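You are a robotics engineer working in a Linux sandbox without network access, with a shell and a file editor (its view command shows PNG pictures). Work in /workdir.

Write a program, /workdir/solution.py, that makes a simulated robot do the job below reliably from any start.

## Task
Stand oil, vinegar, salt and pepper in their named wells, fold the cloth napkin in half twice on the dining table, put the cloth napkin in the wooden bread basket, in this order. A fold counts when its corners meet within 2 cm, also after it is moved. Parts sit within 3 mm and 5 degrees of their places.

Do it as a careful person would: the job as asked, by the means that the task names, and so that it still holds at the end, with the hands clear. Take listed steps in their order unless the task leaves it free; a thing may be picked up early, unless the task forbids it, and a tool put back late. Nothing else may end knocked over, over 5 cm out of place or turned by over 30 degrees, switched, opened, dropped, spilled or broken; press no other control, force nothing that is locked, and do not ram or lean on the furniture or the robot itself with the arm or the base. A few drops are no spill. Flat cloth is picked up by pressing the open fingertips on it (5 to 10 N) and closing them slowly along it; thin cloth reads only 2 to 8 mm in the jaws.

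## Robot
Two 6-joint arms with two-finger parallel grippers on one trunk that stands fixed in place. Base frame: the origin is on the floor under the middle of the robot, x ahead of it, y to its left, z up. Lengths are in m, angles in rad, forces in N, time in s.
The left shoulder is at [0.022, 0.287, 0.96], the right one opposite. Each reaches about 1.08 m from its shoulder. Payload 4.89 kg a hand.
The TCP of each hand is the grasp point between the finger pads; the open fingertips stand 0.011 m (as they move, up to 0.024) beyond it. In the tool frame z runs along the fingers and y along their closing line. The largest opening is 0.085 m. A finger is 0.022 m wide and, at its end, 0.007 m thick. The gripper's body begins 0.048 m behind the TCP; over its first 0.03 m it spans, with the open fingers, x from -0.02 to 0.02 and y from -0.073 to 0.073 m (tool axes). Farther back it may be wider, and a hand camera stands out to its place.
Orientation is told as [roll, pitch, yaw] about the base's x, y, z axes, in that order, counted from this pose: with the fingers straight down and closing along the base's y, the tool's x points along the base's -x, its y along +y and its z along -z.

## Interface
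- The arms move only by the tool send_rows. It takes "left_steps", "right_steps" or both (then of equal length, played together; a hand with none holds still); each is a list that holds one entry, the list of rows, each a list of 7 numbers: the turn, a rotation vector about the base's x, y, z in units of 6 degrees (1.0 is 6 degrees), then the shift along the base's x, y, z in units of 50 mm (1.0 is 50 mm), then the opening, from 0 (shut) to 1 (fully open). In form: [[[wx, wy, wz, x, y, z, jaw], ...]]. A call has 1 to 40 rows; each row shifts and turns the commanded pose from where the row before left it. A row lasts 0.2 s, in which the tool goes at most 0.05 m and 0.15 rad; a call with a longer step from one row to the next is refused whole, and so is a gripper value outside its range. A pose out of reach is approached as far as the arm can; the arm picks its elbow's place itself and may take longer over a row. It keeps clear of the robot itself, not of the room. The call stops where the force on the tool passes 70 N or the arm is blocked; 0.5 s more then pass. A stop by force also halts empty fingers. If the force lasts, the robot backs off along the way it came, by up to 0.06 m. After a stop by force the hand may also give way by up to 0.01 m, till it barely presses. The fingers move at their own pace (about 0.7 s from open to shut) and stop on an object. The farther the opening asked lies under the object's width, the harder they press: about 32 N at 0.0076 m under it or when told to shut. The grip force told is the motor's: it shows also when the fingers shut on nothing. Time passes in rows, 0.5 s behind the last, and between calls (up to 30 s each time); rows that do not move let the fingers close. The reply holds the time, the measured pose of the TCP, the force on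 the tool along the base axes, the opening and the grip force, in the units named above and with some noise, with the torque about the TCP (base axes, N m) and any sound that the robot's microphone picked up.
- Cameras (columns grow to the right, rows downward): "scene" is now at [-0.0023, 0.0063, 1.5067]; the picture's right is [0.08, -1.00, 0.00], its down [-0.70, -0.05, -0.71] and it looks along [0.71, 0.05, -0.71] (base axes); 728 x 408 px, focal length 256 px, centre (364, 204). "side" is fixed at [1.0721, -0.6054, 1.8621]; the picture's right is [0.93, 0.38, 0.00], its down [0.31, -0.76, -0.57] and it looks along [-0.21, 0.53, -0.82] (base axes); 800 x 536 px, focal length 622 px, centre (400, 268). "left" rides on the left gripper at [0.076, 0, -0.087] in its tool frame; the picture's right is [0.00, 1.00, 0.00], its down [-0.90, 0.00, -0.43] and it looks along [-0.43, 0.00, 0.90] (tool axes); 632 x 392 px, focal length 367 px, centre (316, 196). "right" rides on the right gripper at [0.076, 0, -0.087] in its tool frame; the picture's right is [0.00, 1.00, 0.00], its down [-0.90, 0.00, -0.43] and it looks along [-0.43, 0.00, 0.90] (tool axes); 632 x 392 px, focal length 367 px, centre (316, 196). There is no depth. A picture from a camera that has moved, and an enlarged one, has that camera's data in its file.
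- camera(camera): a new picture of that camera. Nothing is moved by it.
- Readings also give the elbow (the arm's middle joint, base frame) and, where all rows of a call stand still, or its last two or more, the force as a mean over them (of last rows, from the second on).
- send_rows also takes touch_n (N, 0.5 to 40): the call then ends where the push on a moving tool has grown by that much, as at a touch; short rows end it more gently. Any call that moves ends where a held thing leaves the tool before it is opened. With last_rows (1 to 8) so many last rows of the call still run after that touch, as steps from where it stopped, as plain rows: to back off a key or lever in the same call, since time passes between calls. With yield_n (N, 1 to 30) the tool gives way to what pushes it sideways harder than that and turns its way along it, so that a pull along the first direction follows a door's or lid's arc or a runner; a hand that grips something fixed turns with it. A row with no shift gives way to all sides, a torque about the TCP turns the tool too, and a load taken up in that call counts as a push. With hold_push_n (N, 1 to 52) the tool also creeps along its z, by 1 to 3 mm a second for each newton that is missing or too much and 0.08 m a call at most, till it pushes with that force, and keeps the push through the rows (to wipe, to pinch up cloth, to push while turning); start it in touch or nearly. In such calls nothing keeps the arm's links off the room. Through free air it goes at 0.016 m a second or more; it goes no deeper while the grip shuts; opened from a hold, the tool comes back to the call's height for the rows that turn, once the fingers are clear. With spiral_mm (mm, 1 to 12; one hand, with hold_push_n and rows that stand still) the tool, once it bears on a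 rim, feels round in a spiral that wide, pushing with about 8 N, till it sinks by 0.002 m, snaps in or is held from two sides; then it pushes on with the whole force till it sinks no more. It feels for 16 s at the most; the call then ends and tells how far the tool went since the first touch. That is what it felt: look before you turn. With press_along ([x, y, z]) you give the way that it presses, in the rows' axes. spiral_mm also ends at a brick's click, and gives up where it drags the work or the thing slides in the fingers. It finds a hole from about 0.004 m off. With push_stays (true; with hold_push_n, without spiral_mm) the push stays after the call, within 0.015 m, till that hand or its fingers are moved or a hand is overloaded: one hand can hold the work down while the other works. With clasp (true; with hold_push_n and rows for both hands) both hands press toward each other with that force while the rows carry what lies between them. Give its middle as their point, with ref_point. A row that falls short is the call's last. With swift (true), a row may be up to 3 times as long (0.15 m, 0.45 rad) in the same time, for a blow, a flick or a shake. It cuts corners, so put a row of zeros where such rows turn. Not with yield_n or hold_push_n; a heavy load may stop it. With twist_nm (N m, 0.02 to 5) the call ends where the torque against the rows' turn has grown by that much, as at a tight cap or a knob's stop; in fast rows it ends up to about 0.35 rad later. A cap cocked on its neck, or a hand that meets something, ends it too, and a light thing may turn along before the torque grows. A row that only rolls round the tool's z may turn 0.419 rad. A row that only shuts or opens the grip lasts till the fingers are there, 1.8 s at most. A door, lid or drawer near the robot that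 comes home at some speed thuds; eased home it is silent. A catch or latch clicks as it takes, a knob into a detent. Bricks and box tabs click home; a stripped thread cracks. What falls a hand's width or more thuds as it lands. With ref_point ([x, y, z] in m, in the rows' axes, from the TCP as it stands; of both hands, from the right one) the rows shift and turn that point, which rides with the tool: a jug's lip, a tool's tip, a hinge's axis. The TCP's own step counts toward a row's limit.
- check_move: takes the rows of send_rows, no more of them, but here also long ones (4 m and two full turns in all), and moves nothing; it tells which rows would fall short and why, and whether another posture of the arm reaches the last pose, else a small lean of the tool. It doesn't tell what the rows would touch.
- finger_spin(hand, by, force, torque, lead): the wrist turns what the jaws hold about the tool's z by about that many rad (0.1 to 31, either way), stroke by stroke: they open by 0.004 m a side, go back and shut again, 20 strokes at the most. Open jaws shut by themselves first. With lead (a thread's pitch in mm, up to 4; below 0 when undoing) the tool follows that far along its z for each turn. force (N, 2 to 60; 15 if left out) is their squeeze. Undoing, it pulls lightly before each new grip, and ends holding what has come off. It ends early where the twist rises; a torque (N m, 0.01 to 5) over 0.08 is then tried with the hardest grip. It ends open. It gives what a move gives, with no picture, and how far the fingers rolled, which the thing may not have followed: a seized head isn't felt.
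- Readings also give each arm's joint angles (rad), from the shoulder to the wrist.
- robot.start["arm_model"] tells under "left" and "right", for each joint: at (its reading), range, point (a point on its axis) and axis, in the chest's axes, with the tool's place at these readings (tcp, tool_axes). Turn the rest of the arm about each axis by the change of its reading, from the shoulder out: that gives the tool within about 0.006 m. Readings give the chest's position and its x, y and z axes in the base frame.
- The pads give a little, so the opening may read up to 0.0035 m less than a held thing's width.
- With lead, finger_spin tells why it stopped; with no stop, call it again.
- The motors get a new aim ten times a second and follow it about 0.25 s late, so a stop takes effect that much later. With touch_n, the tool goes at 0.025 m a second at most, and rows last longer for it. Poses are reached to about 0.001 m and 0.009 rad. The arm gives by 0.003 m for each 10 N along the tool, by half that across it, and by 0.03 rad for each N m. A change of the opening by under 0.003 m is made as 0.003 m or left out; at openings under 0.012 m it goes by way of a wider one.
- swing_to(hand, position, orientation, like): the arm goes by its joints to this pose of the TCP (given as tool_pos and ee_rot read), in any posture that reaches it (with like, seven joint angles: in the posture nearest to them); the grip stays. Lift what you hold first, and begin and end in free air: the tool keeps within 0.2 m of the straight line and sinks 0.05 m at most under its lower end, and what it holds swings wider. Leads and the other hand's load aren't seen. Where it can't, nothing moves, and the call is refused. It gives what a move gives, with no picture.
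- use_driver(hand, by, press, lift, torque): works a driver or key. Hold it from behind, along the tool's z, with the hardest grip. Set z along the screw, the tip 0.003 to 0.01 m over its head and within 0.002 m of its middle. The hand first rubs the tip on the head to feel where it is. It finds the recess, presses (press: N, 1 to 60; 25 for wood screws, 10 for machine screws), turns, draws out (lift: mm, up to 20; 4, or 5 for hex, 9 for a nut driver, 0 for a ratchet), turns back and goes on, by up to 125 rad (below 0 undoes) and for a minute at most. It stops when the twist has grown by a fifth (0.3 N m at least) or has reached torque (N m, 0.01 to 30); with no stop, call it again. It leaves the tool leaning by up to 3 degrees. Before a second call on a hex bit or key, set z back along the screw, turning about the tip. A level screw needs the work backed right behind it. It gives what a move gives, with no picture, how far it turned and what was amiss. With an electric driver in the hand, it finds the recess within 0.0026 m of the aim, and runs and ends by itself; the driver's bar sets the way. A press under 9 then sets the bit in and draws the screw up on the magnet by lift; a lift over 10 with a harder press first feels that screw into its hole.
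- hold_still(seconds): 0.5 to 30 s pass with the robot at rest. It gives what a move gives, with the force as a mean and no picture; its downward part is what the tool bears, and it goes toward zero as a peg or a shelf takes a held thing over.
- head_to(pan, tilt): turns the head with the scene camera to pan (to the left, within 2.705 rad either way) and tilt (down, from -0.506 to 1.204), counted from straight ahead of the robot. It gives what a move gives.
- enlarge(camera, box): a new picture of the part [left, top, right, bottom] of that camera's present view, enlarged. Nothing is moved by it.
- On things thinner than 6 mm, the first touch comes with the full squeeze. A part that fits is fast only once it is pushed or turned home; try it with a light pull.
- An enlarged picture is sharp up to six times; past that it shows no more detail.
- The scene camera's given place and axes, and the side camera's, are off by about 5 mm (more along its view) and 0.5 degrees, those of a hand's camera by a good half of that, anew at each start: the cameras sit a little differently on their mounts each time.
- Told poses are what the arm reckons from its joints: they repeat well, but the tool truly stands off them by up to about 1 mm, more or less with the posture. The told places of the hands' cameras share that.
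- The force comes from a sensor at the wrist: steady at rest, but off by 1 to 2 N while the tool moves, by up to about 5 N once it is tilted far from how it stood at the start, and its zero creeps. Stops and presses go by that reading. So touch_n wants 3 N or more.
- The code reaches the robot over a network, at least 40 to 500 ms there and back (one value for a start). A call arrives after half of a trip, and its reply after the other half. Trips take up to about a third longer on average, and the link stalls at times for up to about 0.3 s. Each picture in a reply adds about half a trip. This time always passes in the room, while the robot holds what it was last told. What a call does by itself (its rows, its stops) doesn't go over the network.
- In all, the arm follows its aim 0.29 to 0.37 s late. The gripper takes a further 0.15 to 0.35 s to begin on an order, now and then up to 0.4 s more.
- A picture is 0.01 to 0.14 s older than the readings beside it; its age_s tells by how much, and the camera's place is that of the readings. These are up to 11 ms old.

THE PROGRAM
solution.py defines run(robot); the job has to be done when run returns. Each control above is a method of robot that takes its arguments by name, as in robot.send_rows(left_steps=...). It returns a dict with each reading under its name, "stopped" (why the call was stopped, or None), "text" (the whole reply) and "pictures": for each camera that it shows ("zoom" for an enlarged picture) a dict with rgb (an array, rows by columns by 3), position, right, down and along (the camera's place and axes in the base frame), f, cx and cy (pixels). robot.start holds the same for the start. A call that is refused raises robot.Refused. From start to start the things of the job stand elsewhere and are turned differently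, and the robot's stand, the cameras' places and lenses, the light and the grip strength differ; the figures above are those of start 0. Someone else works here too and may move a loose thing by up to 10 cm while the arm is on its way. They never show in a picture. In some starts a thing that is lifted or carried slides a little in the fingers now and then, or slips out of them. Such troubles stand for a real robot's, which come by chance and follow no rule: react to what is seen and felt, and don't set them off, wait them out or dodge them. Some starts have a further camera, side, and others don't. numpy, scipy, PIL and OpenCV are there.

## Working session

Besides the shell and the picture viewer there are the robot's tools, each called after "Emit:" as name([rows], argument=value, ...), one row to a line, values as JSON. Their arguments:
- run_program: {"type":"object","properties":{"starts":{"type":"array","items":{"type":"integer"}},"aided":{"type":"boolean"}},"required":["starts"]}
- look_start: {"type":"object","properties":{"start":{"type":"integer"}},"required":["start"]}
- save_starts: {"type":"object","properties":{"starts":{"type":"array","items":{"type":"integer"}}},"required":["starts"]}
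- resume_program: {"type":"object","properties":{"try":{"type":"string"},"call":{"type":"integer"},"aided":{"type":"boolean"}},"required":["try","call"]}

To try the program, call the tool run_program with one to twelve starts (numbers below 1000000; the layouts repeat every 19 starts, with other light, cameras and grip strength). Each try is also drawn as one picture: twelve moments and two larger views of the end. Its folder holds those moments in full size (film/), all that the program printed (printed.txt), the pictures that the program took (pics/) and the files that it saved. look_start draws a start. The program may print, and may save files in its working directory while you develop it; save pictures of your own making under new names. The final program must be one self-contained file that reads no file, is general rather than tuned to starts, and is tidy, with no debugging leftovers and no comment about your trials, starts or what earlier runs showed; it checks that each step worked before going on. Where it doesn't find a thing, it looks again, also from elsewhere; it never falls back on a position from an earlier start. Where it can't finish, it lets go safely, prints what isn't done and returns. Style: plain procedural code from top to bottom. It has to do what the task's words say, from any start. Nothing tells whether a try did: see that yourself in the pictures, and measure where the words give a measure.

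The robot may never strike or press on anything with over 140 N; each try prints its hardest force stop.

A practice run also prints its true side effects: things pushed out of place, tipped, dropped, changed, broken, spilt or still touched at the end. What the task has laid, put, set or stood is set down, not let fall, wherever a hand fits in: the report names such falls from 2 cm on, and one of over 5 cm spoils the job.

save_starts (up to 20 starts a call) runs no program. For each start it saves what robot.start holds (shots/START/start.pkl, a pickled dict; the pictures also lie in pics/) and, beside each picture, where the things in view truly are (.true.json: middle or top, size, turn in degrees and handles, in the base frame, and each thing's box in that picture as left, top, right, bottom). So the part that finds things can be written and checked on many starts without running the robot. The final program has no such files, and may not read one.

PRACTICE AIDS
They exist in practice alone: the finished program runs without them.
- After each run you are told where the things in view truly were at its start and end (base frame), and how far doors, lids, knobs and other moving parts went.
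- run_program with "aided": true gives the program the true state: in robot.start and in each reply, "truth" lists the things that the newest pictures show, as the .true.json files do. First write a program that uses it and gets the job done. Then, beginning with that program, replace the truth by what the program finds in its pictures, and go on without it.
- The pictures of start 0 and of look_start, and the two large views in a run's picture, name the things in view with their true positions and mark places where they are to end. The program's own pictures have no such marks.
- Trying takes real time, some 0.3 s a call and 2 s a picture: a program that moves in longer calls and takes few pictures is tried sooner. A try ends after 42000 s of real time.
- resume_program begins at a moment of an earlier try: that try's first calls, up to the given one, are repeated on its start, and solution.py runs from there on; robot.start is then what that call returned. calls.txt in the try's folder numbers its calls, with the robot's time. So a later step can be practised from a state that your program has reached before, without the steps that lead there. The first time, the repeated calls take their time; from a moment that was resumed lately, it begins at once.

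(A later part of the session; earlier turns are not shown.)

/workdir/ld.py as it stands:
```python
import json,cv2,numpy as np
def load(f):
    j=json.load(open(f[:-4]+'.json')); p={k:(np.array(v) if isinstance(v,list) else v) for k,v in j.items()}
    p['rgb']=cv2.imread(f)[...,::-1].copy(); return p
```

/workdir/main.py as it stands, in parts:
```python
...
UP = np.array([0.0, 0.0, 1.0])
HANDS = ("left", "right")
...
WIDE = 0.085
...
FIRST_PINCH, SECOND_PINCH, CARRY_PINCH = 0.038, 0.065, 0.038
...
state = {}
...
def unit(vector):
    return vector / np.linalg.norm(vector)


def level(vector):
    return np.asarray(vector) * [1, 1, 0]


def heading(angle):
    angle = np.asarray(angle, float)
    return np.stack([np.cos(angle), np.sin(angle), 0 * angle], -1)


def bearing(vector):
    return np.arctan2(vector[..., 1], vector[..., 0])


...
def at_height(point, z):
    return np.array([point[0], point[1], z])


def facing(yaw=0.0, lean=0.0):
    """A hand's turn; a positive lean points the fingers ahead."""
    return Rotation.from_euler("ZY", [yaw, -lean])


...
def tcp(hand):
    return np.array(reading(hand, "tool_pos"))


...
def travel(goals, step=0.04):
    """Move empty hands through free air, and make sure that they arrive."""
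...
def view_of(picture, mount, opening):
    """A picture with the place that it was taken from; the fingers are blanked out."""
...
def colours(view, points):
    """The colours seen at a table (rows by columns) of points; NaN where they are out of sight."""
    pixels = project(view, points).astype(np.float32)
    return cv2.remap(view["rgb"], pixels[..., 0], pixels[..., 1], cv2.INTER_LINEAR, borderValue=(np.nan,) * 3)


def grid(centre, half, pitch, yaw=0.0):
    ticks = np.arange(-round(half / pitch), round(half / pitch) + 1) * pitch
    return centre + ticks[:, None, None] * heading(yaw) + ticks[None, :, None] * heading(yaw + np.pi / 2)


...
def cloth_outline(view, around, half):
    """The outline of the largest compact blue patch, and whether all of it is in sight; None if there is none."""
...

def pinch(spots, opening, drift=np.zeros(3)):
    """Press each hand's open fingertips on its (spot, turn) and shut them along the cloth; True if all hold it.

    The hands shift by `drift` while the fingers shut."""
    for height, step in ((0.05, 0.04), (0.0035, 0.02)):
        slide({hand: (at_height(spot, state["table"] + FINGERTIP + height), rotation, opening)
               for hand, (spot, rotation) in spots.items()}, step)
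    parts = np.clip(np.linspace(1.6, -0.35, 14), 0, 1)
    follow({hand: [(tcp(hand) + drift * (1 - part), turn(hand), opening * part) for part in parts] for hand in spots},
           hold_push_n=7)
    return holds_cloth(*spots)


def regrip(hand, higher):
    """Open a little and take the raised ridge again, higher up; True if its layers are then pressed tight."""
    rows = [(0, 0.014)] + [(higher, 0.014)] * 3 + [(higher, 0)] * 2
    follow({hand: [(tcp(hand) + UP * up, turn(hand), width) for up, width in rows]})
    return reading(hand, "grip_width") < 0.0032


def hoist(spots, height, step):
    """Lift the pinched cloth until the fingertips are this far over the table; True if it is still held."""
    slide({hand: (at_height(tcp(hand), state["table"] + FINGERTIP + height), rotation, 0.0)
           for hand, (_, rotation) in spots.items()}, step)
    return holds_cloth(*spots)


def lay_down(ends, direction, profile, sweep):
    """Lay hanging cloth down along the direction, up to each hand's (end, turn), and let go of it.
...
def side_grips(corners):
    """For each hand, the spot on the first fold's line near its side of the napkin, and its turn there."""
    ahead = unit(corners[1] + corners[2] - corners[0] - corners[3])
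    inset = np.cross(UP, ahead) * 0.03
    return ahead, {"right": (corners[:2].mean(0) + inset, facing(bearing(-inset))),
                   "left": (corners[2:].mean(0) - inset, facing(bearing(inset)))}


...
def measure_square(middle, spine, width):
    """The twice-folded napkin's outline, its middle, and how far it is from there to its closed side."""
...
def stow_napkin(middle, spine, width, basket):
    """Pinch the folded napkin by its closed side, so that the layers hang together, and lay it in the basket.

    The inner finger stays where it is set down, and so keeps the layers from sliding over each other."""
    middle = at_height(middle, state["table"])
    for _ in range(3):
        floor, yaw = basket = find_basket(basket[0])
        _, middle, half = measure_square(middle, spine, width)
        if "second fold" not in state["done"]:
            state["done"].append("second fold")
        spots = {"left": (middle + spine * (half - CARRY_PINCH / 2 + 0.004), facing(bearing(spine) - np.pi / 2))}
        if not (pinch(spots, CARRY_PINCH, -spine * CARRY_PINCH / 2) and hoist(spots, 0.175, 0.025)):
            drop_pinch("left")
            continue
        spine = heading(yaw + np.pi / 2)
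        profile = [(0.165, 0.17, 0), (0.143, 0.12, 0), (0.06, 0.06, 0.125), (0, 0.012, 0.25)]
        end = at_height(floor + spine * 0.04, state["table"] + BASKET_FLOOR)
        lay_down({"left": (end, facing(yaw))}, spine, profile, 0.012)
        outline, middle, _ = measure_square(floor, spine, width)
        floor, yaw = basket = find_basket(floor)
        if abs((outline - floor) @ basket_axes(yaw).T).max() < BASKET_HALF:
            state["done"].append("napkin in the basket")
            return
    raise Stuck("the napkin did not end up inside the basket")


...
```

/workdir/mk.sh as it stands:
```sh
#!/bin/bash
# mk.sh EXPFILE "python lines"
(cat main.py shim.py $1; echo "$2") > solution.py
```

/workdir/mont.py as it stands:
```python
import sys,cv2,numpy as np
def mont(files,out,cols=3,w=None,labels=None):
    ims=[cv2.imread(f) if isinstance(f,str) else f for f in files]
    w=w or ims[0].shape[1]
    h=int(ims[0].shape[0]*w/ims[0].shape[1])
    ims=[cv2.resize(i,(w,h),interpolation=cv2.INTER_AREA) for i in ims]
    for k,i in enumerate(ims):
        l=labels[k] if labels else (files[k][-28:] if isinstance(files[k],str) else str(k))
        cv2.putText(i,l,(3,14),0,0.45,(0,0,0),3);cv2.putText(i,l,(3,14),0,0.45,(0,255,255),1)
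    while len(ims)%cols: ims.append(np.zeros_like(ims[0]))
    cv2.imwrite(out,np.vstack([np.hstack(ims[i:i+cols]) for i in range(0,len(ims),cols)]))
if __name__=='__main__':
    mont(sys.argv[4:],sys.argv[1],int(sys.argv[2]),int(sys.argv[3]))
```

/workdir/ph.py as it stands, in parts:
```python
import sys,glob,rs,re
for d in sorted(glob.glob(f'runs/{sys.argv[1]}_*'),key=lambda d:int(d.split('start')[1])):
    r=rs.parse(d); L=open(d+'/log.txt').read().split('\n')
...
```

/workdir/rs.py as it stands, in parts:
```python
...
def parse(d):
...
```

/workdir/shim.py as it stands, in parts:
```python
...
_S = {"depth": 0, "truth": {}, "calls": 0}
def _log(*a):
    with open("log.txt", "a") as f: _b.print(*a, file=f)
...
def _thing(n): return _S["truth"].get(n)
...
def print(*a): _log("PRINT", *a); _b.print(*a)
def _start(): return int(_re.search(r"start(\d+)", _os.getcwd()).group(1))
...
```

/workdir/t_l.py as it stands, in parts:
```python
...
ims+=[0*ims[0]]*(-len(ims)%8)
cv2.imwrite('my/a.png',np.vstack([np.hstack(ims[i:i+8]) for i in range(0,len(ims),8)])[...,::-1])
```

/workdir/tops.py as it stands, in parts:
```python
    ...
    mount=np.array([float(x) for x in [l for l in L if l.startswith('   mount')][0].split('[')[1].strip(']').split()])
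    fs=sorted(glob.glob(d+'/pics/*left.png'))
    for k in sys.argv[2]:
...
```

```bash
cd /workdir && python3 - <<'EOF'
s=open('main.py').read()
a='''    parts = np.clip(np.linspace(1.6, -0.35, 14), 0, 1)
'''
assert a in s
s=s.replace(a,'''    parts = (1, 1, 1, 1, 1, *closing)
''').replace("def pinch(spots, opening, drift=np.zeros(3)):","def pinch(spots, opening, drift=np.zeros(3), closing=(0.75, 0.5, 0.25, 0)):")
s=s.replace("-spine * CARRY_PINCH / 2) and hoist","-spine * CARRY_PINCH / 2, (0.85, 0.7, 0.55, 0.4, 0.25, 0.1, 0, 0, 0)) and hoist")
open('main.py','w').write(s)
EOF
cat > expq.py <<'EOF'
def _corners():
    for cam in ("scene", "right", "left"):
        _S["truth"].pop("cloth napkin", None)
        state["robot"].camera(camera=cam); o = _thing("cloth napkin")
        if o and "own_corners" in o: return np.array(o["own_corners"]), o["top_z"]
def _phase(tag, yaw):
    c, top = _corners(); ax = np.array([heading(yaw), heading(yaw + np.pi / 2), UP]); q = (c - c[1]) @ ax.T * 1000
    k = 3 if tag == "h" else 2
    _log("PH", tag, " ".join(",".join("%d" % x for x in q[i, :k].round()) for i in (0, 3, 2)), *(["^%d" % round(top * 1000 - 750), "M%d" % round(max(np.linalg.norm(a - b) for a in q for b in q))] if k == 2 else []))
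    return c
def _run(robot):
    start = robot.start; n = _start(); P = _par(n); _log("PAR", dict(P=P)); rng = np.random.default_rng(n)
    state.update(robot=robot, reply=start, table=.75, done=[], opening=dict.fromkeys(HANDS, WIDE), mount={h: np.zeros(6) for h in HANDS},
                 shoulder={"left": np.array([.06, .42, .96]), "right": np.array([.06, -.42, .96])})
    c = np.array([[.686, -.125, .751], [.985, -.085, .751], [.952, .217, .751], [.651, .177, .751]]) + level(rng.normal(0, .0007, (4, 3)))
    ahead, spots = side_grips(c); width = .302; hang = (width - FIRST_PINCH) / 2
    if tcp("left")[1] < .15: travel({"left": (np.array([.62, .25, 1.05]), facing(), WIDE)})
    travel({hand: (spot + UP * .16, rotation, FIRST_PINCH) for hand, (spot, rotation) in spots.items()})
    pinch(spots, FIRST_PINCH); hoist(spots, hang + .02, .02)
    lay_down({hand: (at_height(spot - ahead * 0.12, .75), rotation) for hand, (spot, rotation) in spots.items()}, -ahead, [(0.18, hang + 0.022, 0.3), (0, 0.01, 0.55)], 0.025)
    travel({"right": (np.array([.58, -.35, 1.0]), facing(), WIDE), "left": (np.array([.72, .12, .93]), facing(.1), WIDE)})
    c, _ = _corners(); left = unit(level(c[2] + c[3] - c[0] - c[1])); ahead = np.cross(left, UP); yaw = bearing(ahead)
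    middle = at_height(c.mean(0) - ahead * .072, .75) + level(rng.normal(0, .0007, 3))
    hang = (width - P["w"]) / 2 + 0.013; rotation = facing(yaw + P["skew"])
    spots = {"left": (middle + left * P["shift"] + ahead * P["du"], rotation)}
    _fold2(P, spots, middle, ahead, left, yaw, hang, rotation)
    c = _phase("2", yaw)
    _, middle, half = measure_square(at_height(c.mean(0) - ahead * .07 + left * .07, .75), left, width)
    if P.get("carry", 1):
        floor = np.array(_thing("wooden bread basket").get("centre", [0, 0, 0])) if 0 else None
        _carry(P, at_height(middle, .75), left, half, yaw)
    _log("PRINT", "")
def _fold2(P, spots, middle, ahead, left, yaw, hang, rotation):
    pinch(spots, P["w"], closing=np.linspace(1, 0, P["rows"] + 1)[1:])
    for higher in (0.008, 0.003, 0.0, 0.0):
        if regrip("left", higher): break
    hoist(spots, hang + 0.035, 0.02); _phase("h", yaw); d = P["drag"]
    profile = [(0.18 + d, hang + 0.03, 0.15), (0.125 + d, hang - 0.015, 0.25), (d, 0.016, 0.5), (0, 0.012, 0.5)]
    lay_down({"left": (middle + left * 0.08 + ahead * P["du"], rotation)}, left, profile, 0.035)
def _carry(P, middle, spine, half, yaw):
    w = P.get("cw", .038)
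    spots = {"left": (middle + spine * (half - w / 2 + 0.004) + heading(yaw) * P.get("cdu", 0), facing(yaw))}
    pinch(spots, w, -spine * w / 2, (0.85, 0.7, 0.55, 0.4, 0.25, 0.1, 0, 0, 0)); hoist(spots, 0.175, 0.025)
    profile = [(0.165, 0.17, 0), (0.143, 0.12, 0), (0.06, 0.06, 0.125), (0, 0.012, 0.25)]
    lay_down({"left": (middle + spine * .04, facing(yaw))}, spine, profile, 0.012)
    _phase("3", yaw)
EOF
cat > q.py <<'EOF'
import sys,glob,rs,re
for run in sys.argv[1:]:
  for d in sorted(glob.glob(f'runs/{run}_*'),key=lambda d:int(d.split('start')[1])):
    r=rs.parse(d); L=open(d+'/log.txt').read().split('\n')
    print(r['start'],' '.join(f'{v}' for k,v in r['par']['P'].items() if k in r['par']['P'].get('show',k) and k!='show'),'|',' |'.join(l[3:] for l in L if l.startswith('PH')),'|',' '.join(w for w in r['w'] if w[0]!='h'),r['end'])
EOF
cat > qt.py <<'EOF'
import sys,glob,cv2,numpy as np
from main import *
from ld import load
ims=[]
for d in sorted(glob.glob(f'runs/{sys.argv[1]}_*'),key=lambda d:int(d.split('start')[1])):
    fs=sorted(glob.glob(d+'/pics/*left.png'))
    if len(fs)<2: continue
    v=view_of(load(fs[-1]),np.zeros(6),.085); o,_=cloth_outline(v,np.array([.76,.06,.753]),.25)
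    if o is None: continue
    mid=(o.min(0)+o.max(0))/2; im=np.nan_to_num(colours(v,grid(mid,.1,.1/110,.11)[::-1,::-1]))
    im=np.clip(im*150/np.median(im[90:130,90:130,2]),0,255).astype('u1').copy(); cv2.putText(im,d.split('start')[1],(3,14),0,.5,(255,255,0),1); ims.append(im)
ims+=[0*ims[0]]*(-len(ims)%6)
cv2.imwrite('my/a.png',np.vstack([np.hstack(ims[i:i+6]) for i in range(0,len(ims),6)])[...,::-1])
EOF
./mk.sh expq.py '
def _par(n):
    k = [624,625,626,627,628,629,630,631,632,634,635,636].index(n)
    return dict(du=(0, .012, .024)[k // 4], rows=(4, 2)[k % 2], w=.065, skew=.03, shift=-.002, drag=.06, show="du rows")
'; python3 -c "import solution; print([n%19 for n in range(624,637)])"
```

```text
[16, 17, 18, 0, 1, 2, 3, 4, 5, 6, 7, 8, 9]
```

```bash
cd /workdir && cat >> expq.py <<'EOF'
def _k(n):
    """index among usable starts (layouts 6 and 16 left out), mod 12"""
    return sum(m % 19 not in (6, 16) for m in range(625, n)) % 12
EOF
./mk.sh expq.py '
def _par(n):
    k = _k(n)
    return dict(du=(0, .012, .024)[k // 4], rows=(4, 2)[k % 2], w=.065, skew=.03, shift=-.002, drag=.06, show="du rows")
'; python3 -c "
import solution
u=[m for m in range(625,760) if m%19 not in (6,16)]
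for i in range(0,len(u)-11,12): print(u[i:i+12])"
```

```text
[625, 626, 627, 628, 629, 630, 631, 632, 634, 635, 636, 637]
[638, 639, 640, 641, 642, 644, 645, 646, 647, 648, 649, 650]
[651, 653, 654, 655, 656, 657, 658, 659, 660, 661, 663, 664]
[665, 666, 667, 668, 669, 670, 672, 673, 674, 675, 676, 677]
[678, 679, 680, 682, 683, 684, 685, 686, 687, 688, 689, 691]
[692, 693, 694, 695, 696, 697, 698, 699, 701, 702, 703, 704]
[705, 706, 707, 708, 710, 711, 712, 713, 714, 715, 716, 717]
[718, 720, 721, 722, 723, 724, 725, 726, 727, 729, 730, 731]
[732, 733, 734, 735, 736, 737, 739, 740, 741, 742, 743, 744]
[745, 746, 748, 749, 750, 751, 752, 753, 754, 755, 756, 758]
```

Emit:
run_program(starts=[625,626,627,628,629,630,631,632,634,635,636,637], aided=true)

```text
start 625: the program ran to its end; ended at 90 s after 34 calls; force stops 0; side effects: none; picture: runs/026_start625/film.png
truly, at the start (base frame, m): oil cruet middle [0.925, -0.285, 0.816], turned 0.0 degrees; vinegar cruet middle [0.85, -0.195, 0.816], turned 0.0 degrees; salt cellar middle [0.925, -0.195, 0.803], turned 0.0 degrees; pepper pot middle [0.85, -0.285, 0.803], turned 0.0 degrees; cloth napkin middle [0.821, 0.051, 0.751], its own corners [[0.686, -0.125, 0.751], [0.985, -0.085, 0.751], [0.952, 0.217, 0.751], [0.651, 0.177, 0.751]], 100% lying open; dining table top [1.0, 0.05, 0.75], turned 0.0 degrees; wooden bread basket top [0.799, 0.374, 0.754], turned -114.0 degrees; cruet stand middle [0.72, -0.24, 0.779], turned -90.0 degrees; cruet board middle [0.8, -0.24, 0.758], turned -90.0 degrees; wooden bread basket middle [0.799, 0.374, 0.77], turned -114.0 degrees
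truly, at the end (base frame, m): oil cruet middle [0.925, -0.285, 0.816], turned 0.0 degrees; vinegar cruet middle [0.85, -0.195, 0.816], turned 0.0 degrees; salt cellar middle [0.925, -0.195, 0.803], turned 0.0 degrees; pepper pot middle [0.85, -0.285, 0.803], turned 0.0 degrees; cloth napkin middle [0.749, 0.035, 0.761], its own corners [[0.788, 0.038, 0.751], [0.802, -0.014, 0.761], [0.858, 0.003, 0.769], [0.75, 0.033, 0.751]], 27% lying open; dining table top [1.0, 0.05, 0.75], turned 0.0 degrees; wooden bread basket top [0.799, 0.374, 0.754], turned -114.0 degrees; cruet stand middle [0.72, -0.24, 0.779], turned -90.0 degrees; wooden bread basket middle [0.799, 0.374, 0.77], turned -114.0 degrees; cruet board middle [0.8, -0.24, 0.758], turned -90.0 degrees
truly, parts that move: green mailer right front ear turns from 90 (shut) to 0 (open) degrees: -0 at the start, -0 to -0 on the way, -0 at the end; green mailer front wall turns from 90 (shut) to 0 (open) degrees: 0 at the start, 0 to 0 on the way, 0 at the end; green mailer left front ear turns from 90 (shut) to 0 (open) degrees: -0 at the start, -0 to -0 on the way, -0 at the end

start 626: the program ran to its end; ended at 96 s after 35 calls; force stops 0; side effects: none; picture: runs/026_start626/film.png
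truly, at the start (base frame, m): oil cruet middle [0.925, -0.285, 0.816], turned 0.0 degrees; vinegar cruet middle [0.85, -0.195, 0.816], turned 0.0 degrees; salt cellar middle [0.925, -0.195, 0.803], turned 0.0 degrees; pepper pot middle [0.85, -0.285, 0.803], turned 0.0 degrees; cloth napkin middle [0.821, 0.051, 0.751], its own corners [[0.686, -0.125, 0.751], [0.985, -0.085, 0.751], [0.952, 0.217, 0.751], [0.651, 0.177, 0.751]], 100% lying open; dining table top [1.0, 0.05, 0.75], turned 0.0 degrees; wooden bread basket top [0.755, 0.343, 0.754], turned -97.0 degrees; cruet stand middle [0.72, -0.24, 0.779], turned -90.0 degrees; wooden bread basket middle [0.755, 0.343, 0.77], turned -97.0 degrees
truly, at the end (base frame, m): oil cruet middle [0.925, -0.285, 0.816], turned 0.0 degrees; vinegar cruet middle [0.85, -0.195, 0.816], turned 0.0 degrees; salt cellar middle [0.925, -0.195, 0.803], turned 0.0 degrees; pepper pot middle [0.85, -0.285, 0.803], turned 0.0 degrees; cloth napkin middle [0.753, 0.061, 0.754], its own corners [[0.833, -0.012, 0.751], [0.828, -0.006, 0.755], [0.828, -0.012, 0.751], [0.831, -0.006, 0.752]], 25% lying open; dining table top [1.0, 0.05, 0.75], turned 0.0 degrees; wooden bread basket top [0.755, 0.343, 0.754], turned -97.0 degrees; wooden bread basket middle [0.755, 0.343, 0.77], turned -97.0 degrees; cruet stand middle [0.72, -0.24, 0.779], turned -90.0 degrees; cruet board middle [0.8, -0.24, 0.758], turned -90.0 degrees
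truly, parts that move: green mailer right front ear turns from 90 (shut) to 0 (open) degrees: -0 at the start, -0 to -0 on the way, -0 at the end; green mailer front wall turns from 90 (shut) to 0 (open) degrees: 0 at the start, 0 to 0 on the way, 0 at the end; green mailer left front ear turns from 90 (shut) to 0 (open) degrees: -0 at the start, -0 to -0 on the way, -0 at the end

start 627: the program ran to its end; ended at 74 s after 34 calls; force stops 0; side effects: none; picture: runs/026_start627/film.png
truly, at the start (base frame, m): oil cruet middle [0.925, -0.285, 0.816], turned 0.0 degrees; vinegar cruet middle [0.85, -0.195, 0.816], turned 0.0 degrees; salt cellar middle [0.925, -0.195, 0.803], turned 0.0 degrees; pepper pot middle [0.85, -0.285, 0.803], turned 0.0 degrees; cloth napkin middle [0.821, 0.051, 0.751], its own corners [[0.686, -0.125, 0.751], [0.985, -0.085, 0.751], [0.952, 0.217, 0.751], [0.651, 0.177, 0.751]], 100% lying open; dining table top [1.0, 0.05, 0.75], turned 0.0 degrees; wooden bread basket top [0.824, 0.378, 0.754], turned -54.0 degrees; cruet stand middle [0.72, -0.24, 0.779], turned -90.0 degrees; cruet board middle [0.8, -0.24, 0.758], turned -90.0 degrees
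truly, at the end (base frame, m): oil cruet middle [0.925, -0.285, 0.816], turned 0.0 degrees; vinegar cruet middle [0.85, -0.195, 0.816], turned 0.0 degrees; salt cellar middle [0.925, -0.195, 0.803], turned 0.0 degrees; pepper pot middle [0.85, -0.285, 0.803], turned 0.0 degrees; cloth napkin middle [0.754, 0.066, 0.755], its own corners [[0.833, -0.009, 0.751], [0.828, -0.003, 0.756], [0.832, 0.002, 0.751], [0.828, 0.014, 0.751]], 25% lying open; dining table top [1.0, 0.05, 0.75], turned 0.0 degrees; wooden bread basket top [0.824, 0.378, 0.754], turned -54.0 degrees; cruet stand middle [0.72, -0.24, 0.779], turned -90.0 degrees; wooden bread basket middle [0.824, 0.378, 0.77], turned -54.0 degrees; cruet board middle [0.8, -0.24, 0.758], turned -90.0 degrees
truly, parts that move: green mailer right front ear turns from 90 (shut) to 0 (open) degrees: -0 at the start, -0 to -0 on the way, -0 at the end; green mailer front wall turns from 90 (shut) to 0 (open) degrees: 0 at the start, 0 to 0 on the way, 0 at the end; green mailer left front ear turns from 90 (shut) to 0 (open) degrees: -0 at the start, -0 to -0 on the way, -0 at the end

start 628: the program ran to its end; ended at 81 s after 34 calls; force stops 0; side effects: none; picture: runs/026_start628/film.png
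truly, at the start (base frame, m): oil cruet middle [0.925, -0.285, 0.816], turned 0.0 degrees; vinegar cruet middle [0.85, -0.195, 0.816], turned 0.0 degrees; salt cellar middle [0.925, -0.195, 0.803], turned 0.0 degrees; pepper pot middle [0.85, -0.285, 0.803], turned 0.0 degrees; cloth napkin middle [0.821, 0.051, 0.751], its own corners [[0.686, -0.125, 0.751], [0.985, -0.085, 0.751], [0.952, 0.217, 0.751], [0.651, 0.177, 0.751]], 100% lying open; dining table top [1.0, 0.05, 0.75], turned 0.0 degrees; wooden bread basket top [0.828, 0.387, 0.754], turned -104.0 degrees; cruet stand middle [0.72, -0.24, 0.779], turned -90.0 degrees; cruet board middle [0.8, -0.24, 0.758], turned -90.0 degrees
truly, at the end (base frame, m): oil cruet middle [0.925, -0.285, 0.816], turned 0.0 degrees; vinegar cruet middle [0.85, -0.195, 0.816], turned 0.0 degrees; salt cellar middle [0.925, -0.195, 0.803], turned 0.0 degrees; pepper pot middle [0.85, -0.285, 0.803], turned 0.0 degrees; cloth napkin middle [0.754, 0.058, 0.753], its own corners [[0.841, -0.016, 0.751], [0.846, 0.002, 0.753], [0.824, -0.015, 0.751], [0.823, -0.011, 0.752]], 27% lying open; dining table top [1.0, 0.05, 0.75], turned 0.0 degrees; wooden bread basket top [0.828, 0.387, 0.754], turned -104.0 degrees; cruet stand middle [0.72, -0.24, 0.779], turned -90.0 degrees; wooden bread basket middle [0.828, 0.387, 0.77], turned -104.0 degrees; cruet board middle [0.8, -0.24, 0.758], turned -90.0 degrees
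truly, parts that move: green mailer right front ear turns from 90 (shut) to 0 (open) degrees: -0 at the start, -0 to -0 on the way, -0 at the end; green mailer front wall turns from 90 (shut) to 0 (open) degrees: 0 at the start, 0 to 0 on the way, 0 at the end; green mailer left front ear turns from 90 (shut) to 0 (open) degrees: -0 at the start, -0 to -0 on the way, -0 at the end

start 629: the program ran to its end; ended at 84 s after 34 calls; force stops 0; side effects: none; picture: runs/026_start629/film.png
truly, at the start (base frame, m): oil cruet middle [0.925, -0.285, 0.816], turned 0.0 degrees; vinegar cruet middle [0.85, -0.195, 0.816], turned 0.0 degrees; salt cellar middle [0.925, -0.195, 0.803], turned 0.0 degrees; pepper pot middle [0.85, -0.285, 0.803], turned 0.0 degrees; cloth napkin middle [0.821, 0.051, 0.751], its own corners [[0.686, -0.125, 0.751], [0.985, -0.085, 0.751], [0.952, 0.217, 0.751], [0.651, 0.177, 0.751]], 100% lying open; dining table top [1.0, 0.05, 0.75], turned 0.0 degrees; wooden bread basket top [0.8, 0.367, 0.754], turned -72.0 degrees; cruet stand middle [0.72, -0.24, 0.779], turned -90.0 degrees; cruet board middle [0.8, -0.24, 0.758], turned -90.0 degrees
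truly, at the end (base frame, m): oil cruet middle [0.925, -0.285, 0.816], turned 0.0 degrees; vinegar cruet middle [0.85, -0.195, 0.816], turned 0.0 degrees; salt cellar middle [0.925, -0.195, 0.803], turned 0.0 degrees; pepper pot middle [0.85, -0.285, 0.803], turned 0.0 degrees; cloth napkin middle [0.757, 0.062, 0.754], its own corners [[0.837, -0.016, 0.751], [0.838, -0.001, 0.757], [0.833, -0.004, 0.751], [0.829, -0.005, 0.751]], 25% lying open; dining table top [1.0, 0.05, 0.75], turned 0.0 degrees; wooden bread basket top [0.8, 0.367, 0.754], turned -72.0 degrees; cruet stand middle [0.72, -0.24, 0.779], turned -90.0 degrees; wooden bread basket middle [0.8, 0.367, 0.77], turned -72.0 degrees; cruet board middle [0.8, -0.24, 0.758], turned -90.0 degrees
truly, parts that move: green mailer right front ear turns from 90 (shut) to 0 (open) degrees: -0 at the start, -0 to -0 on the way, -0 at the end; green mailer front wall turns from 90 (shut) to 0 (open) degrees: 0 at the start, 0 to 0 on the way, 0 at the end; green mailer left front ear turns from 90 (shut) to 0 (open) degrees: -0 at the start, -0 to -0 on the way, -0 at the end

start 630: the program ran to its end; ended at 79 s after 34 calls; force stops 0; side effects: none; picture: runs/026_start630/film.png
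truly, at the start (base frame, m): oil cruet middle [0.925, -0.285, 0.816], turned 0.0 degrees; vinegar cruet middle [0.85, -0.195, 0.816], turned 0.0 degrees; salt cellar middle [0.925, -0.195, 0.803], turned 0.0 degrees; pepper pot middle [0.85, -0.285, 0.803], turned 0.0 degrees; cloth napkin middle [0.821, 0.051, 0.751], its own corners [[0.686, -0.125, 0.751], [0.985, -0.085, 0.751], [0.952, 0.217, 0.751], [0.651, 0.177, 0.751]], 100% lying open; dining table top [1.0, 0.05, 0.75], turned 0.0 degrees; wooden bread basket top [0.808, 0.389, 0.754], turned -73.0 degrees; cruet stand middle [0.72, -0.24, 0.779], turned -90.0 degrees; cruet board middle [0.8, -0.24, 0.758], turned -90.0 degrees
truly, at the end (base frame, m): oil cruet middle [0.925, -0.285, 0.816], turned 0.0 degrees; vinegar cruet middle [0.85, -0.195, 0.816], turned 0.0 degrees; salt cellar middle [0.925, -0.195, 0.803], turned 0.0 degrees; pepper pot middle [0.85, -0.285, 0.803], turned 0.0 degrees; cloth napkin middle [0.75, 0.068, 0.754], its own corners [[0.821, -0.009, 0.752], [0.818, -0.001, 0.756], [0.833, 0.0, 0.751], [0.831, -0.004, 0.751]], 27% lying open; dining table top [1.0, 0.05, 0.75], turned 0.0 degrees; wooden bread basket top [0.808, 0.389, 0.754], turned -73.0 degrees; cruet stand middle [0.72, -0.24, 0.779], turned -90.0 degrees; wooden bread basket middle [0.808, 0.389, 0.77], turned -73.0 degrees; cruet board middle [0.8, -0.24, 0.758], turned -90.0 degrees
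truly, parts that move: green mailer right front ear turns from 90 (shut) to 0 (open) degrees: -0 at the start, -0 to -0 on the way, -0 at the end; green mailer front wall turns from 90 (shut) to 0 (open) degrees: 0 at the start, 0 to 0 on the way, 0 at the end; green mailer left front ear turns from 90 (shut) to 0 (open) degrees: -0 at the start, -0 to -0 on the way, -0 at the end

start 631: the program ran to its end; ended at 79 s after 34 calls; force stops 0; side effects: none; picture: runs/026_start631/film.png
truly, at the start (base frame, m): oil cruet middle [0.925, -0.285, 0.816], turned 0.0 degrees; vinegar cruet middle [0.85, -0.195, 0.816], turned 0.0 degrees; salt cellar middle [0.925, -0.195, 0.803], turned 0.0 degrees; pepper pot middle [0.85, -0.285, 0.803], turned 0.0 degrees; cloth napkin middle [0.821, 0.051, 0.751], its own corners [[0.686, -0.125, 0.751], [0.985, -0.085, 0.751], [0.952, 0.217, 0.751], [0.651, 0.177, 0.751]], 100% lying open; dining table top [1.0, 0.05, 0.75], turned 0.0 degrees; wooden bread basket top [0.771, 0.339, 0.754], turned -75.0 degrees; cruet stand middle [0.72, -0.24, 0.779], turned -90.0 degrees; cruet board middle [0.8, -0.24, 0.758], turned -90.0 degrees
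truly, at the end (base frame, m): oil cruet middle [0.925, -0.285, 0.816], turned 0.0 degrees; vinegar cruet middle [0.85, -0.195, 0.816], turned 0.0 degrees; salt cellar middle [0.925, -0.195, 0.803], turned 0.0 degrees; pepper pot middle [0.85, -0.285, 0.803], turned 0.0 degrees; cloth napkin middle [0.754, 0.059, 0.754], its own corners [[0.839, -0.004, 0.752], [0.836, 0.002, 0.756], [0.828, -0.021, 0.751], [0.831, -0.008, 0.751]], 27% lying open; dining table top [1.0, 0.05, 0.75], turned 0.0 degrees; wooden bread basket top [0.771, 0.339, 0.754], turned -75.0 degrees; wooden bread basket middle [0.771, 0.339, 0.77], turned -75.0 degrees; cruet stand middle [0.72, -0.24, 0.779], turned -90.0 degrees; cruet board middle [0.8, -0.24, 0.758], turned -90.0 degrees
truly, parts that move: green mailer right front ear turns from 90 (shut) to 0 (open) degrees: -0 at the start, -0 to -0 on the way, -0 at the end; green mailer front wall turns from 90 (shut) to 0 (open) degrees: 0 at the start, 0 to 0 on the way, 0 at the end; green mailer left front ear turns from 90 (shut) to 0 (open) degrees: -0 at the start, -0 to -0 on the way, -0 at the end

start 632: the program ran to its end; ended at 82 s after 34 calls; force stops 0; side effects: none; picture: runs/026_start632/film.png
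truly, at the start (base frame, m): oil cruet middle [0.925, -0.285, 0.816], turned 0.0 degrees; vinegar cruet middle [0.85, -0.195, 0.816], turned 0.0 degrees; salt cellar middle [0.925, -0.195, 0.803], turned 0.0 degrees; pepper pot middle [0.85, -0.285, 0.803], turned 0.0 degrees; cloth napkin middle [0.821, 0.051, 0.751], its own corners [[0.686, -0.125, 0.751], [0.985, -0.085, 0.751], [0.952, 0.217, 0.751], [0.651, 0.177, 0.751]], 100% lying open; dining table top [1.0, 0.05, 0.75], turned 0.0 degrees; wooden bread basket top [0.789, 0.403, 0.754], turned -66.0 degrees; cruet stand middle [0.72, -0.24, 0.779], turned -90.0 degrees; cruet board middle [0.8, -0.24, 0.758], turned -90.0 degrees
truly, at the end (base frame, m): oil cruet middle [0.925, -0.285, 0.816], turned 0.0 degrees; vinegar cruet middle [0.85, -0.195, 0.816], turned 0.0 degrees; salt cellar middle [0.925, -0.195, 0.803], turned 0.0 degrees; pepper pot middle [0.85, -0.285, 0.803], turned 0.0 degrees; cloth napkin middle [0.753, 0.072, 0.754], its own corners [[0.831, -0.002, 0.752], [0.827, 0.004, 0.755], [0.837, 0.009, 0.751], [0.828, 0.002, 0.751]], 26% lying open; dining table top [1.0, 0.05, 0.75], turned 0.0 degrees; wooden bread basket top [0.789, 0.403, 0.754], turned -66.0 degrees; cruet stand middle [0.72, -0.24, 0.779], turned -90.0 degrees; wooden bread basket middle [0.789, 0.403, 0.77], turned -66.0 degrees; cruet board middle [0.8, -0.24, 0.758], turned -90.0 degrees
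truly, parts that move: green mailer right front ear turns from 90 (shut) to 0 (open) degrees: -0 at the start, -0 to -0 on the way, -0 at the end; green mailer front wall turns from 90 (shut) to 0 (open) degrees: 0 at the start, 0 to 0 on the way, 0 at the end; green mailer left front ear turns from 90 (shut) to 0 (open) degrees: -0 at the start, -0 to -0 on the way, -0 at the end

start 634: the program ran to its end; ended at 82 s after 34 calls; force stops 0; side effects: none; picture: runs/026_start634/film.png
truly, at the start (base frame, m): oil cruet middle [0.925, -0.285, 0.816], turned 0.0 degrees; vinegar cruet middle [0.85, -0.195, 0.816], turned 0.0 degrees; salt cellar middle [0.925, -0.195, 0.803], turned 0.0 degrees; pepper pot middle [0.85, -0.285, 0.803], turned 0.0 degrees; cloth napkin middle [0.821, 0.051, 0.751], its own corners [[0.686, -0.125, 0.751], [0.985, -0.085, 0.751], [0.952, 0.217, 0.751], [0.651, 0.177, 0.751]], 100% lying open; dining table top [1.0, 0.05, 0.75], turned 0.0 degrees; wooden bread basket top [0.778, 0.388, 0.754], turned -64.0 degrees; cruet stand middle [0.72, -0.24, 0.779], turned -90.0 degrees; cruet board middle [0.8, -0.24, 0.758], turned -90.0 degrees
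truly, at the end (base frame, m): oil cruet middle [0.925, -0.285, 0.816], turned 0.0 degrees; vinegar cruet middle [0.85, -0.195, 0.816], turned 0.0 degrees; salt cellar middle [0.925, -0.195, 0.803], turned 0.0 degrees; pepper pot middle [0.85, -0.285, 0.803], turned 0.0 degrees; cloth napkin middle [0.76, 0.061, 0.758], its own corners [[0.839, -0.006, 0.751], [0.839, 0.007, 0.755], [0.831, 0.047, 0.751], [0.843, -0.003, 0.751]], 24% lying open; dining table top [1.0, 0.05, 0.75], turned 0.0 degrees; wooden bread basket top [0.778, 0.388, 0.754], turned -64.0 degrees; cruet stand middle [0.72, -0.24, 0.779], turned -90.0 degrees; wooden bread basket middle [0.778, 0.388, 0.77], turned -64.0 degrees; cruet board middle [0.8, -0.24, 0.758], turned -90.0 degrees
truly, parts that move: green mailer right front ear turns from 90 (shut) to 0 (open) degrees: -0 at the start, -0 to -0 on the way, -0 at the end; green mailer front wall turns from 90 (shut) to 0 (open) degrees: 0 at the start, 0 to 0 on the way, 0 at the end; green mailer left front ear turns from 90 (shut) to 0 (open) degrees: -0 at the start, -0 to -0 on the way, -0 at the end

start 635: the program ran to its end; ended at 84 s after 34 calls; force stops 0; side effects: none; picture: runs/026_start635/film.png
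truly, at the start (base frame, m): oil cruet middle [0.925, -0.285, 0.816], turned 0.0 degrees; vinegar cruet middle [0.85, -0.195, 0.816], turned 0.0 degrees; salt cellar middle [0.925, -0.195, 0.803], turned 0.0 degrees; pepper pot middle [0.85, -0.285, 0.803], turned 0.0 degrees; cloth napkin middle [0.821, 0.051, 0.751], its own corners [[0.686, -0.125, 0.751], [0.985, -0.085, 0.751], [0.952, 0.217, 0.751], [0.651, 0.177, 0.751]], 100% lying open; dining table top [1.0, 0.05, 0.75], turned 0.0 degrees; wooden bread basket top [0.781, 0.388, 0.754], turned -119.0 degrees; cruet stand middle [0.72, -0.24, 0.779], turned -90.0 degrees; cruet board middle [0.8, -0.24, 0.758], turned -90.0 degrees
truly, at the end (base frame, m): oil cruet middle [0.925, -0.285, 0.816], turned 0.0 degrees; vinegar cruet middle [0.85, -0.195, 0.816], turned 0.0 degrees; salt cellar middle [0.925, -0.195, 0.803], turned 0.0 degrees; pepper pot middle [0.85, -0.285, 0.803], turned 0.0 degrees; cloth napkin middle [0.756, 0.066, 0.754], its own corners [[0.839, 0.002, 0.752], [0.836, 0.009, 0.755], [0.84, 0.006, 0.751], [0.839, 0.0, 0.751]], 26% lying open; dining table top [1.0, 0.05, 0.75], turned 0.0 degrees; wooden bread basket top [0.781, 0.388, 0.754], turned -119.0 degrees; cruet stand middle [0.72, -0.24, 0.779], turned -90.0 degrees; wooden bread basket middle [0.781, 0.388, 0.77], turned -119.0 degrees; cruet board middle [0.8, -0.24, 0.758], turned -90.0 degrees
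truly, parts that move: green mailer right front ear turns from 90 (shut) to 0 (open) degrees: -0 at the start, -0 to -0 on the way, -0 at the end; green mailer front wall turns from 90 (shut) to 0 (open) degrees: 0 at the start, 0 to 0 on the way, 0 at the end; green mailer left front ear turns from 90 (shut) to 0 (open) degrees: -0 at the start, -0 to -0 on the way, -0 at the end

start 636: the program ran to its end; ended at 81 s after 34 calls; force stops 0; side effects: none; picture: runs/026_start636/film.png
truly, at the start (base frame, m): oil cruet middle [0.925, -0.285, 0.816], turned 0.0 degrees; vinegar cruet middle [0.85, -0.195, 0.816], turned 0.0 degrees; salt cellar middle [0.925, -0.195, 0.803], turned 0.0 degrees; pepper pot middle [0.85, -0.285, 0.803], turned 0.0 degrees; cloth napkin middle [0.821, 0.051, 0.751], its own corners [[0.686, -0.125, 0.751], [0.985, -0.085, 0.751], [0.952, 0.217, 0.751], [0.651, 0.177, 0.751]], 100% lying open; dining table top [1.0, 0.05, 0.75], turned 0.0 degrees; wooden bread basket top [0.773, 0.377, 0.754], turned -112.0 degrees; cruet stand middle [0.72, -0.24, 0.779], turned -90.0 degrees; cruet board middle [0.8, -0.24, 0.758], turned -90.0 degrees
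truly, at the end (base frame, m): oil cruet middle [0.925, -0.285, 0.816], turned 0.0 degrees; vinegar cruet middle [0.85, -0.195, 0.816], turned 0.0 degrees; salt cellar middle [0.925, -0.195, 0.803], turned 0.0 degrees; pepper pot middle [0.85, -0.285, 0.803], turned 0.0 degrees; cloth napkin middle [0.756, 0.067, 0.754], its own corners [[0.847, 0.006, 0.751], [0.842, 0.009, 0.755], [0.831, 0.0, 0.751], [0.834, 0.004, 0.752]], 25% lying open; dining table top [1.0, 0.05, 0.75], turned 0.0 degrees; wooden bread basket top [0.773, 0.377, 0.754], turned -112.0 degrees; cruet stand middle [0.72, -0.24, 0.779], turned -90.0 degrees; wooden bread basket middle [0.773, 0.377, 0.77], turned -112.0 degrees; cruet board middle [0.8, -0.24, 0.758], turned -90.0 degrees
truly, parts that move: green mailer right front ear turns from 90 (shut) to 0 (open) degrees: -0 at the start, -0 to -0 on the way, -0 at the end; green mailer front wall turns from 90 (shut) to 0 (open) degrees: 0 at the start, 0 to 0 on the way, 0 at the end; green mailer left front ear turns from 90 (shut) to 0 (open) degrees: -0 at the start, -0 to -0 on the way, -0 at the end

start 637: the program ran to its end; ended at 87 s after 33 calls; force stops 0; side effects: none; picture: runs/026_start637/film.png
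truly, at the start (base frame, m): oil cruet middle [0.925, -0.285, 0.816], turned 0.0 degrees; vinegar cruet middle [0.85, -0.195, 0.816], turned 0.0 degrees; salt cellar middle [0.925, -0.195, 0.803], turned 0.0 degrees; pepper pot middle [0.85, -0.285, 0.803], turned 0.0 degrees; cloth napkin middle [0.821, 0.051, 0.751], its own corners [[0.686, -0.125, 0.751], [0.985, -0.085, 0.751], [0.952, 0.217, 0.751], [0.651, 0.177, 0.751]], 100% lying open; dining table top [1.0, 0.05, 0.75], turned 0.0 degrees; wooden bread basket top [0.746, 0.381, 0.754], turned -83.0 degrees; wooden bread basket middle [0.746, 0.381, 0.77], turned -83.0 degrees; cruet stand middle [0.72, -0.24, 0.779], turned -90.0 degrees; cruet board middle [0.8, -0.24, 0.758], turned -90.0 degrees
truly, at the end (base frame, m): oil cruet middle [0.925, -0.285, 0.816], turned 0.0 degrees; vinegar cruet middle [0.85, -0.195, 0.816], turned 0.0 degrees; salt cellar middle [0.925, -0.195, 0.803], turned 0.0 degrees; pepper pot middle [0.85, -0.285, 0.803], turned 0.0 degrees; cloth napkin middle [0.762, 0.049, 0.757], its own corners [[0.846, -0.019, 0.751], [0.847, 0.005, 0.752], [0.841, 0.008, 0.751], [0.841, -0.014, 0.751]], 25% lying open; dining table top [1.0, 0.05, 0.75], turned 0.0 degrees; wooden bread basket top [0.746, 0.381, 0.754], turned -83.0 degrees; cruet stand middle [0.72, -0.24, 0.779], turned -90.0 degrees; wooden bread basket middle [0.746, 0.381, 0.77], turned -83.0 degrees; cruet board middle [0.8, -0.24, 0.758], turned -90.0 degrees
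truly, parts that move: green mailer right front ear turns from 90 (shut) to 0 (open) degrees: -0 at the start, -0 to -0 on the way, -0 at the end; green mailer front wall turns from 90 (shut) to 0 (open) degrees: 0 at the start, 0 to 0 on the way, 0 at the end; green mailer left front ear turns from 90 (shut) to 0 (open) degrees: -0 at the start, -0 to -0 on the way, -0 at the end
```

```bash
cd /workdir && python3 q.py 026 && python3 qt.py 026
```

```text
625 0 4 0.065 | h 18,21,-4 21,25,7 24,27,7 |2 4,-6 5,8 9,11 ^14 M17 |3 -8,53 -47,52 57,11 ^37 M114 | p1.9/1.9 p2.3 r2.3 p6.8 
626 0 2 0.065 | h 16,16,-5 20,23,8 25,33,9 |2 4,-6 7,8 11,12 ^20 M19 |3 4,-7 3,0 -1,-6 ^22 M9 | p2.0/2.0 p2.8 r5.6 r2.8 p6.4 
627 0 4 0.065 | h 15,22,-5 11,33,4 22,39,7 |2 10,-2 2,10 11,10 ^20 M17 |3 4,-6 2,17 5,5 ^21 M24 | p2.0/1.7 p6.9 r2.3 p6.9 
628 0 2 0.065 | h 10,7,-11 12,20,5 18,20,6 |2 -1,-12 -5,3 2,7 ^18 M19 |3 -7,-17 -24,-11 -24,-15 ^20 M28 | p4.3/2.0 p2.3 r2.3 p3.9 
629 0.012 4 0.065 | h 11,8,-13 4,16,-3 16,18,2 |2 2,-11 -7,0 4,6 ^22 M17 |3 -3,-15 -9,-3 -5,-2 ^28 M16 | p2.0/2.0 p7.1 r2.4 p7.1 
630 0.012 2 0.065 | h -3,15,-15 20,16,-1 22,16,1 |2 -4,-12 15,2 18,8 ^20 M30 |3 2,-8 13,-4 15,-1 ^24 M16 | p2.0/2.0 p2.3 r2.3 p3.1 
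631 0.012 4 0.065 | h 7,4,-9 -2,29,-20 7,30,-17 |2 2,-8 -6,-11 0,-10 ^27 M13 |3 2,-6 -6,-9 -10,-22 ^26 M25 | p2.0/2.0 p2.7 r2.4 p4.1 
632 0.012 2 0.065 | h 10,7,-7 13,14,-2 17,24,0 |2 4,-5 3,0 10,4 ^17 M12 |3 3,-6 1,-2 10,4 ^22 M13 | p1.9/1.9 p2.4 r2.4 p4.3 
634 0.024 4 0.065 | h 6,15,-10 13,45,-5 17,46,-2 |2 1,-10 9,-3 17,4 ^37 M21 |3 -1,-13 3,-10 -4,41 ^31 M54 | p1.6/1.9 p2.9 r2.9 p6.1 
635 0.024 2 0.065 | h 4,11,-9 6,15,-12 10,53,0 |2 0,-8 -3,-10 7,1 ^30 M15 |3 2,-7 2,-9 4,-3 ^28 M10 | p2.0/2.0 p3.5 r2.7 p6.5 
636 0.024 4 0.065 | h 4,9,-8 -11,29,-12 -7,42,-9 |2 2,-6 -18,-10 -10,-4 ^25 M21 |3 5,-4 -8,-4 -12,-8 ^27 M17 | p2.0/2.0 p6.0 r2.9 p4.8 
637 0.024 2 0.065 | h 1,4,-15 9,24,-4 15,27,-1 |2 0,-14 4,-3 10,4 ^23 M21 |3 -3,-24 -8,-18 -6,4 ^34 M27 | p1.6/1.9 p4.3 r2.4 p4.3 
```

View /workdir/my/a.png

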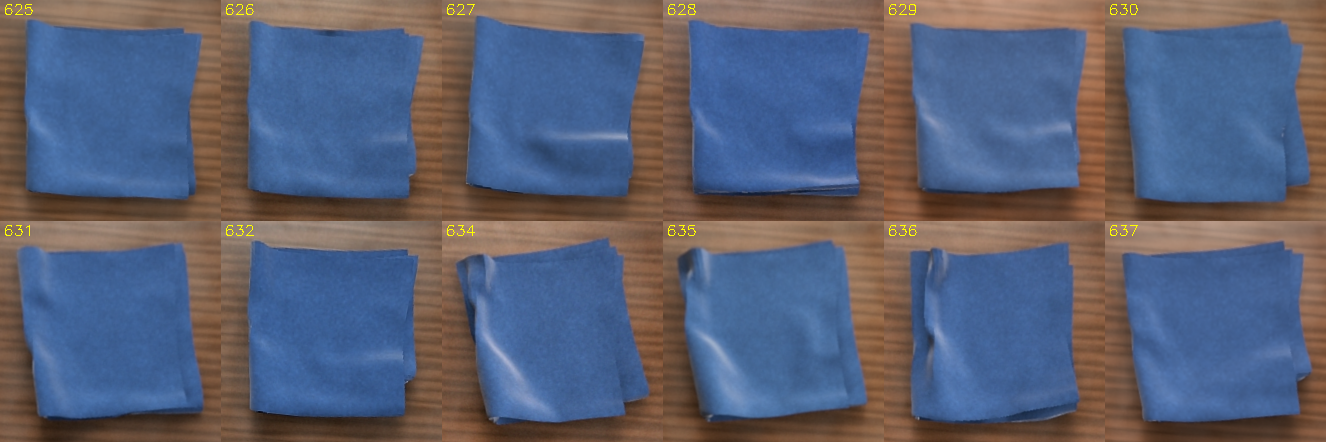

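```bash
cd /workdir
grep -E "pinch|hoist|widths|stopped|lay_down" runs/026_start625/log.txt | tail -7 | cut -c1-140; for s in 625 626 627 628 629 630 631 632 634 635 636 637; do grep widths runs/026_start$s/log.txt | tail -2 | tr -d '\n' | sed 's/widths//g'; echo; done; ls runs/026_start625/film; python3 mont.py my/a.png 2 1400 runs/026_start625/film/{08,09,10,11}*
```

```text
   widths ('left', 0.0023, 38.5, 0.9403)
  65.6 #22 w966 lay_down  -> None
  75.8 #28 w1116 pinch  -> True
   widths ('left', 0.0068, 9.5, 0.7767)
  78.5 #29 w1174 hoist  -> True
   widths ('left', 0.0057, 5.1, 0.9452)
  89.2 #33 w1299 lay_down  -> None
    ('left', 0.0068, 9.5, 0.7767)    ('left', 0.0057, 5.1, 0.9452)
    ('left', 0.0064, 9.6, 0.7764)    ('left', 0.004, 5.0, 0.9465)
    ('left', 0.0069, 15.5, 0.7762)    ('left', 0.0059, 13.8, 0.9464)
    ('left', 0.0039, 9.5, 0.7762)    ('left', 0.0035, 8.9, 0.9457)
    ('left', 0.0071, 16.1, 0.7767)    ('left', 0.0069, 14.2, 0.9459)
    ('left', 0.0031, 37.8, 0.7758)    ('left', 0.0031, 38.0, 0.9464)
    ('left', 0.0041, 6.8, 0.7761)    ('left', 0.0031, 4.2, 0.9462)
    ('left', 0.0043, 7.8, 0.7755)    ('left', 0.0041, 6.4, 0.9463)
    ('left', 0.0061, 6.9, 0.7759)    ('left', 0.0029, 31.5, 0.9461)
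    ('left', 0.0065, 8.8, 0.7768)    ('left', 0.006, 7.0, 0.9465)
    ('left', 0.0048, 7.5, 0.7759)    ('left', 0.0044, 6.0, 0.9462)
    ('left', 0.0043, 6.2, 0.7762)    ('left', 0.0019, 37.8, 0.9468)
00_0s.png
01_6s.png
02_30s.png
03_38s.png
04_39s.png
05_53s.png
06_54s.png
07_66s.png
08_72s.png
09_78s.png
10_90s.png
11_90s.png
```

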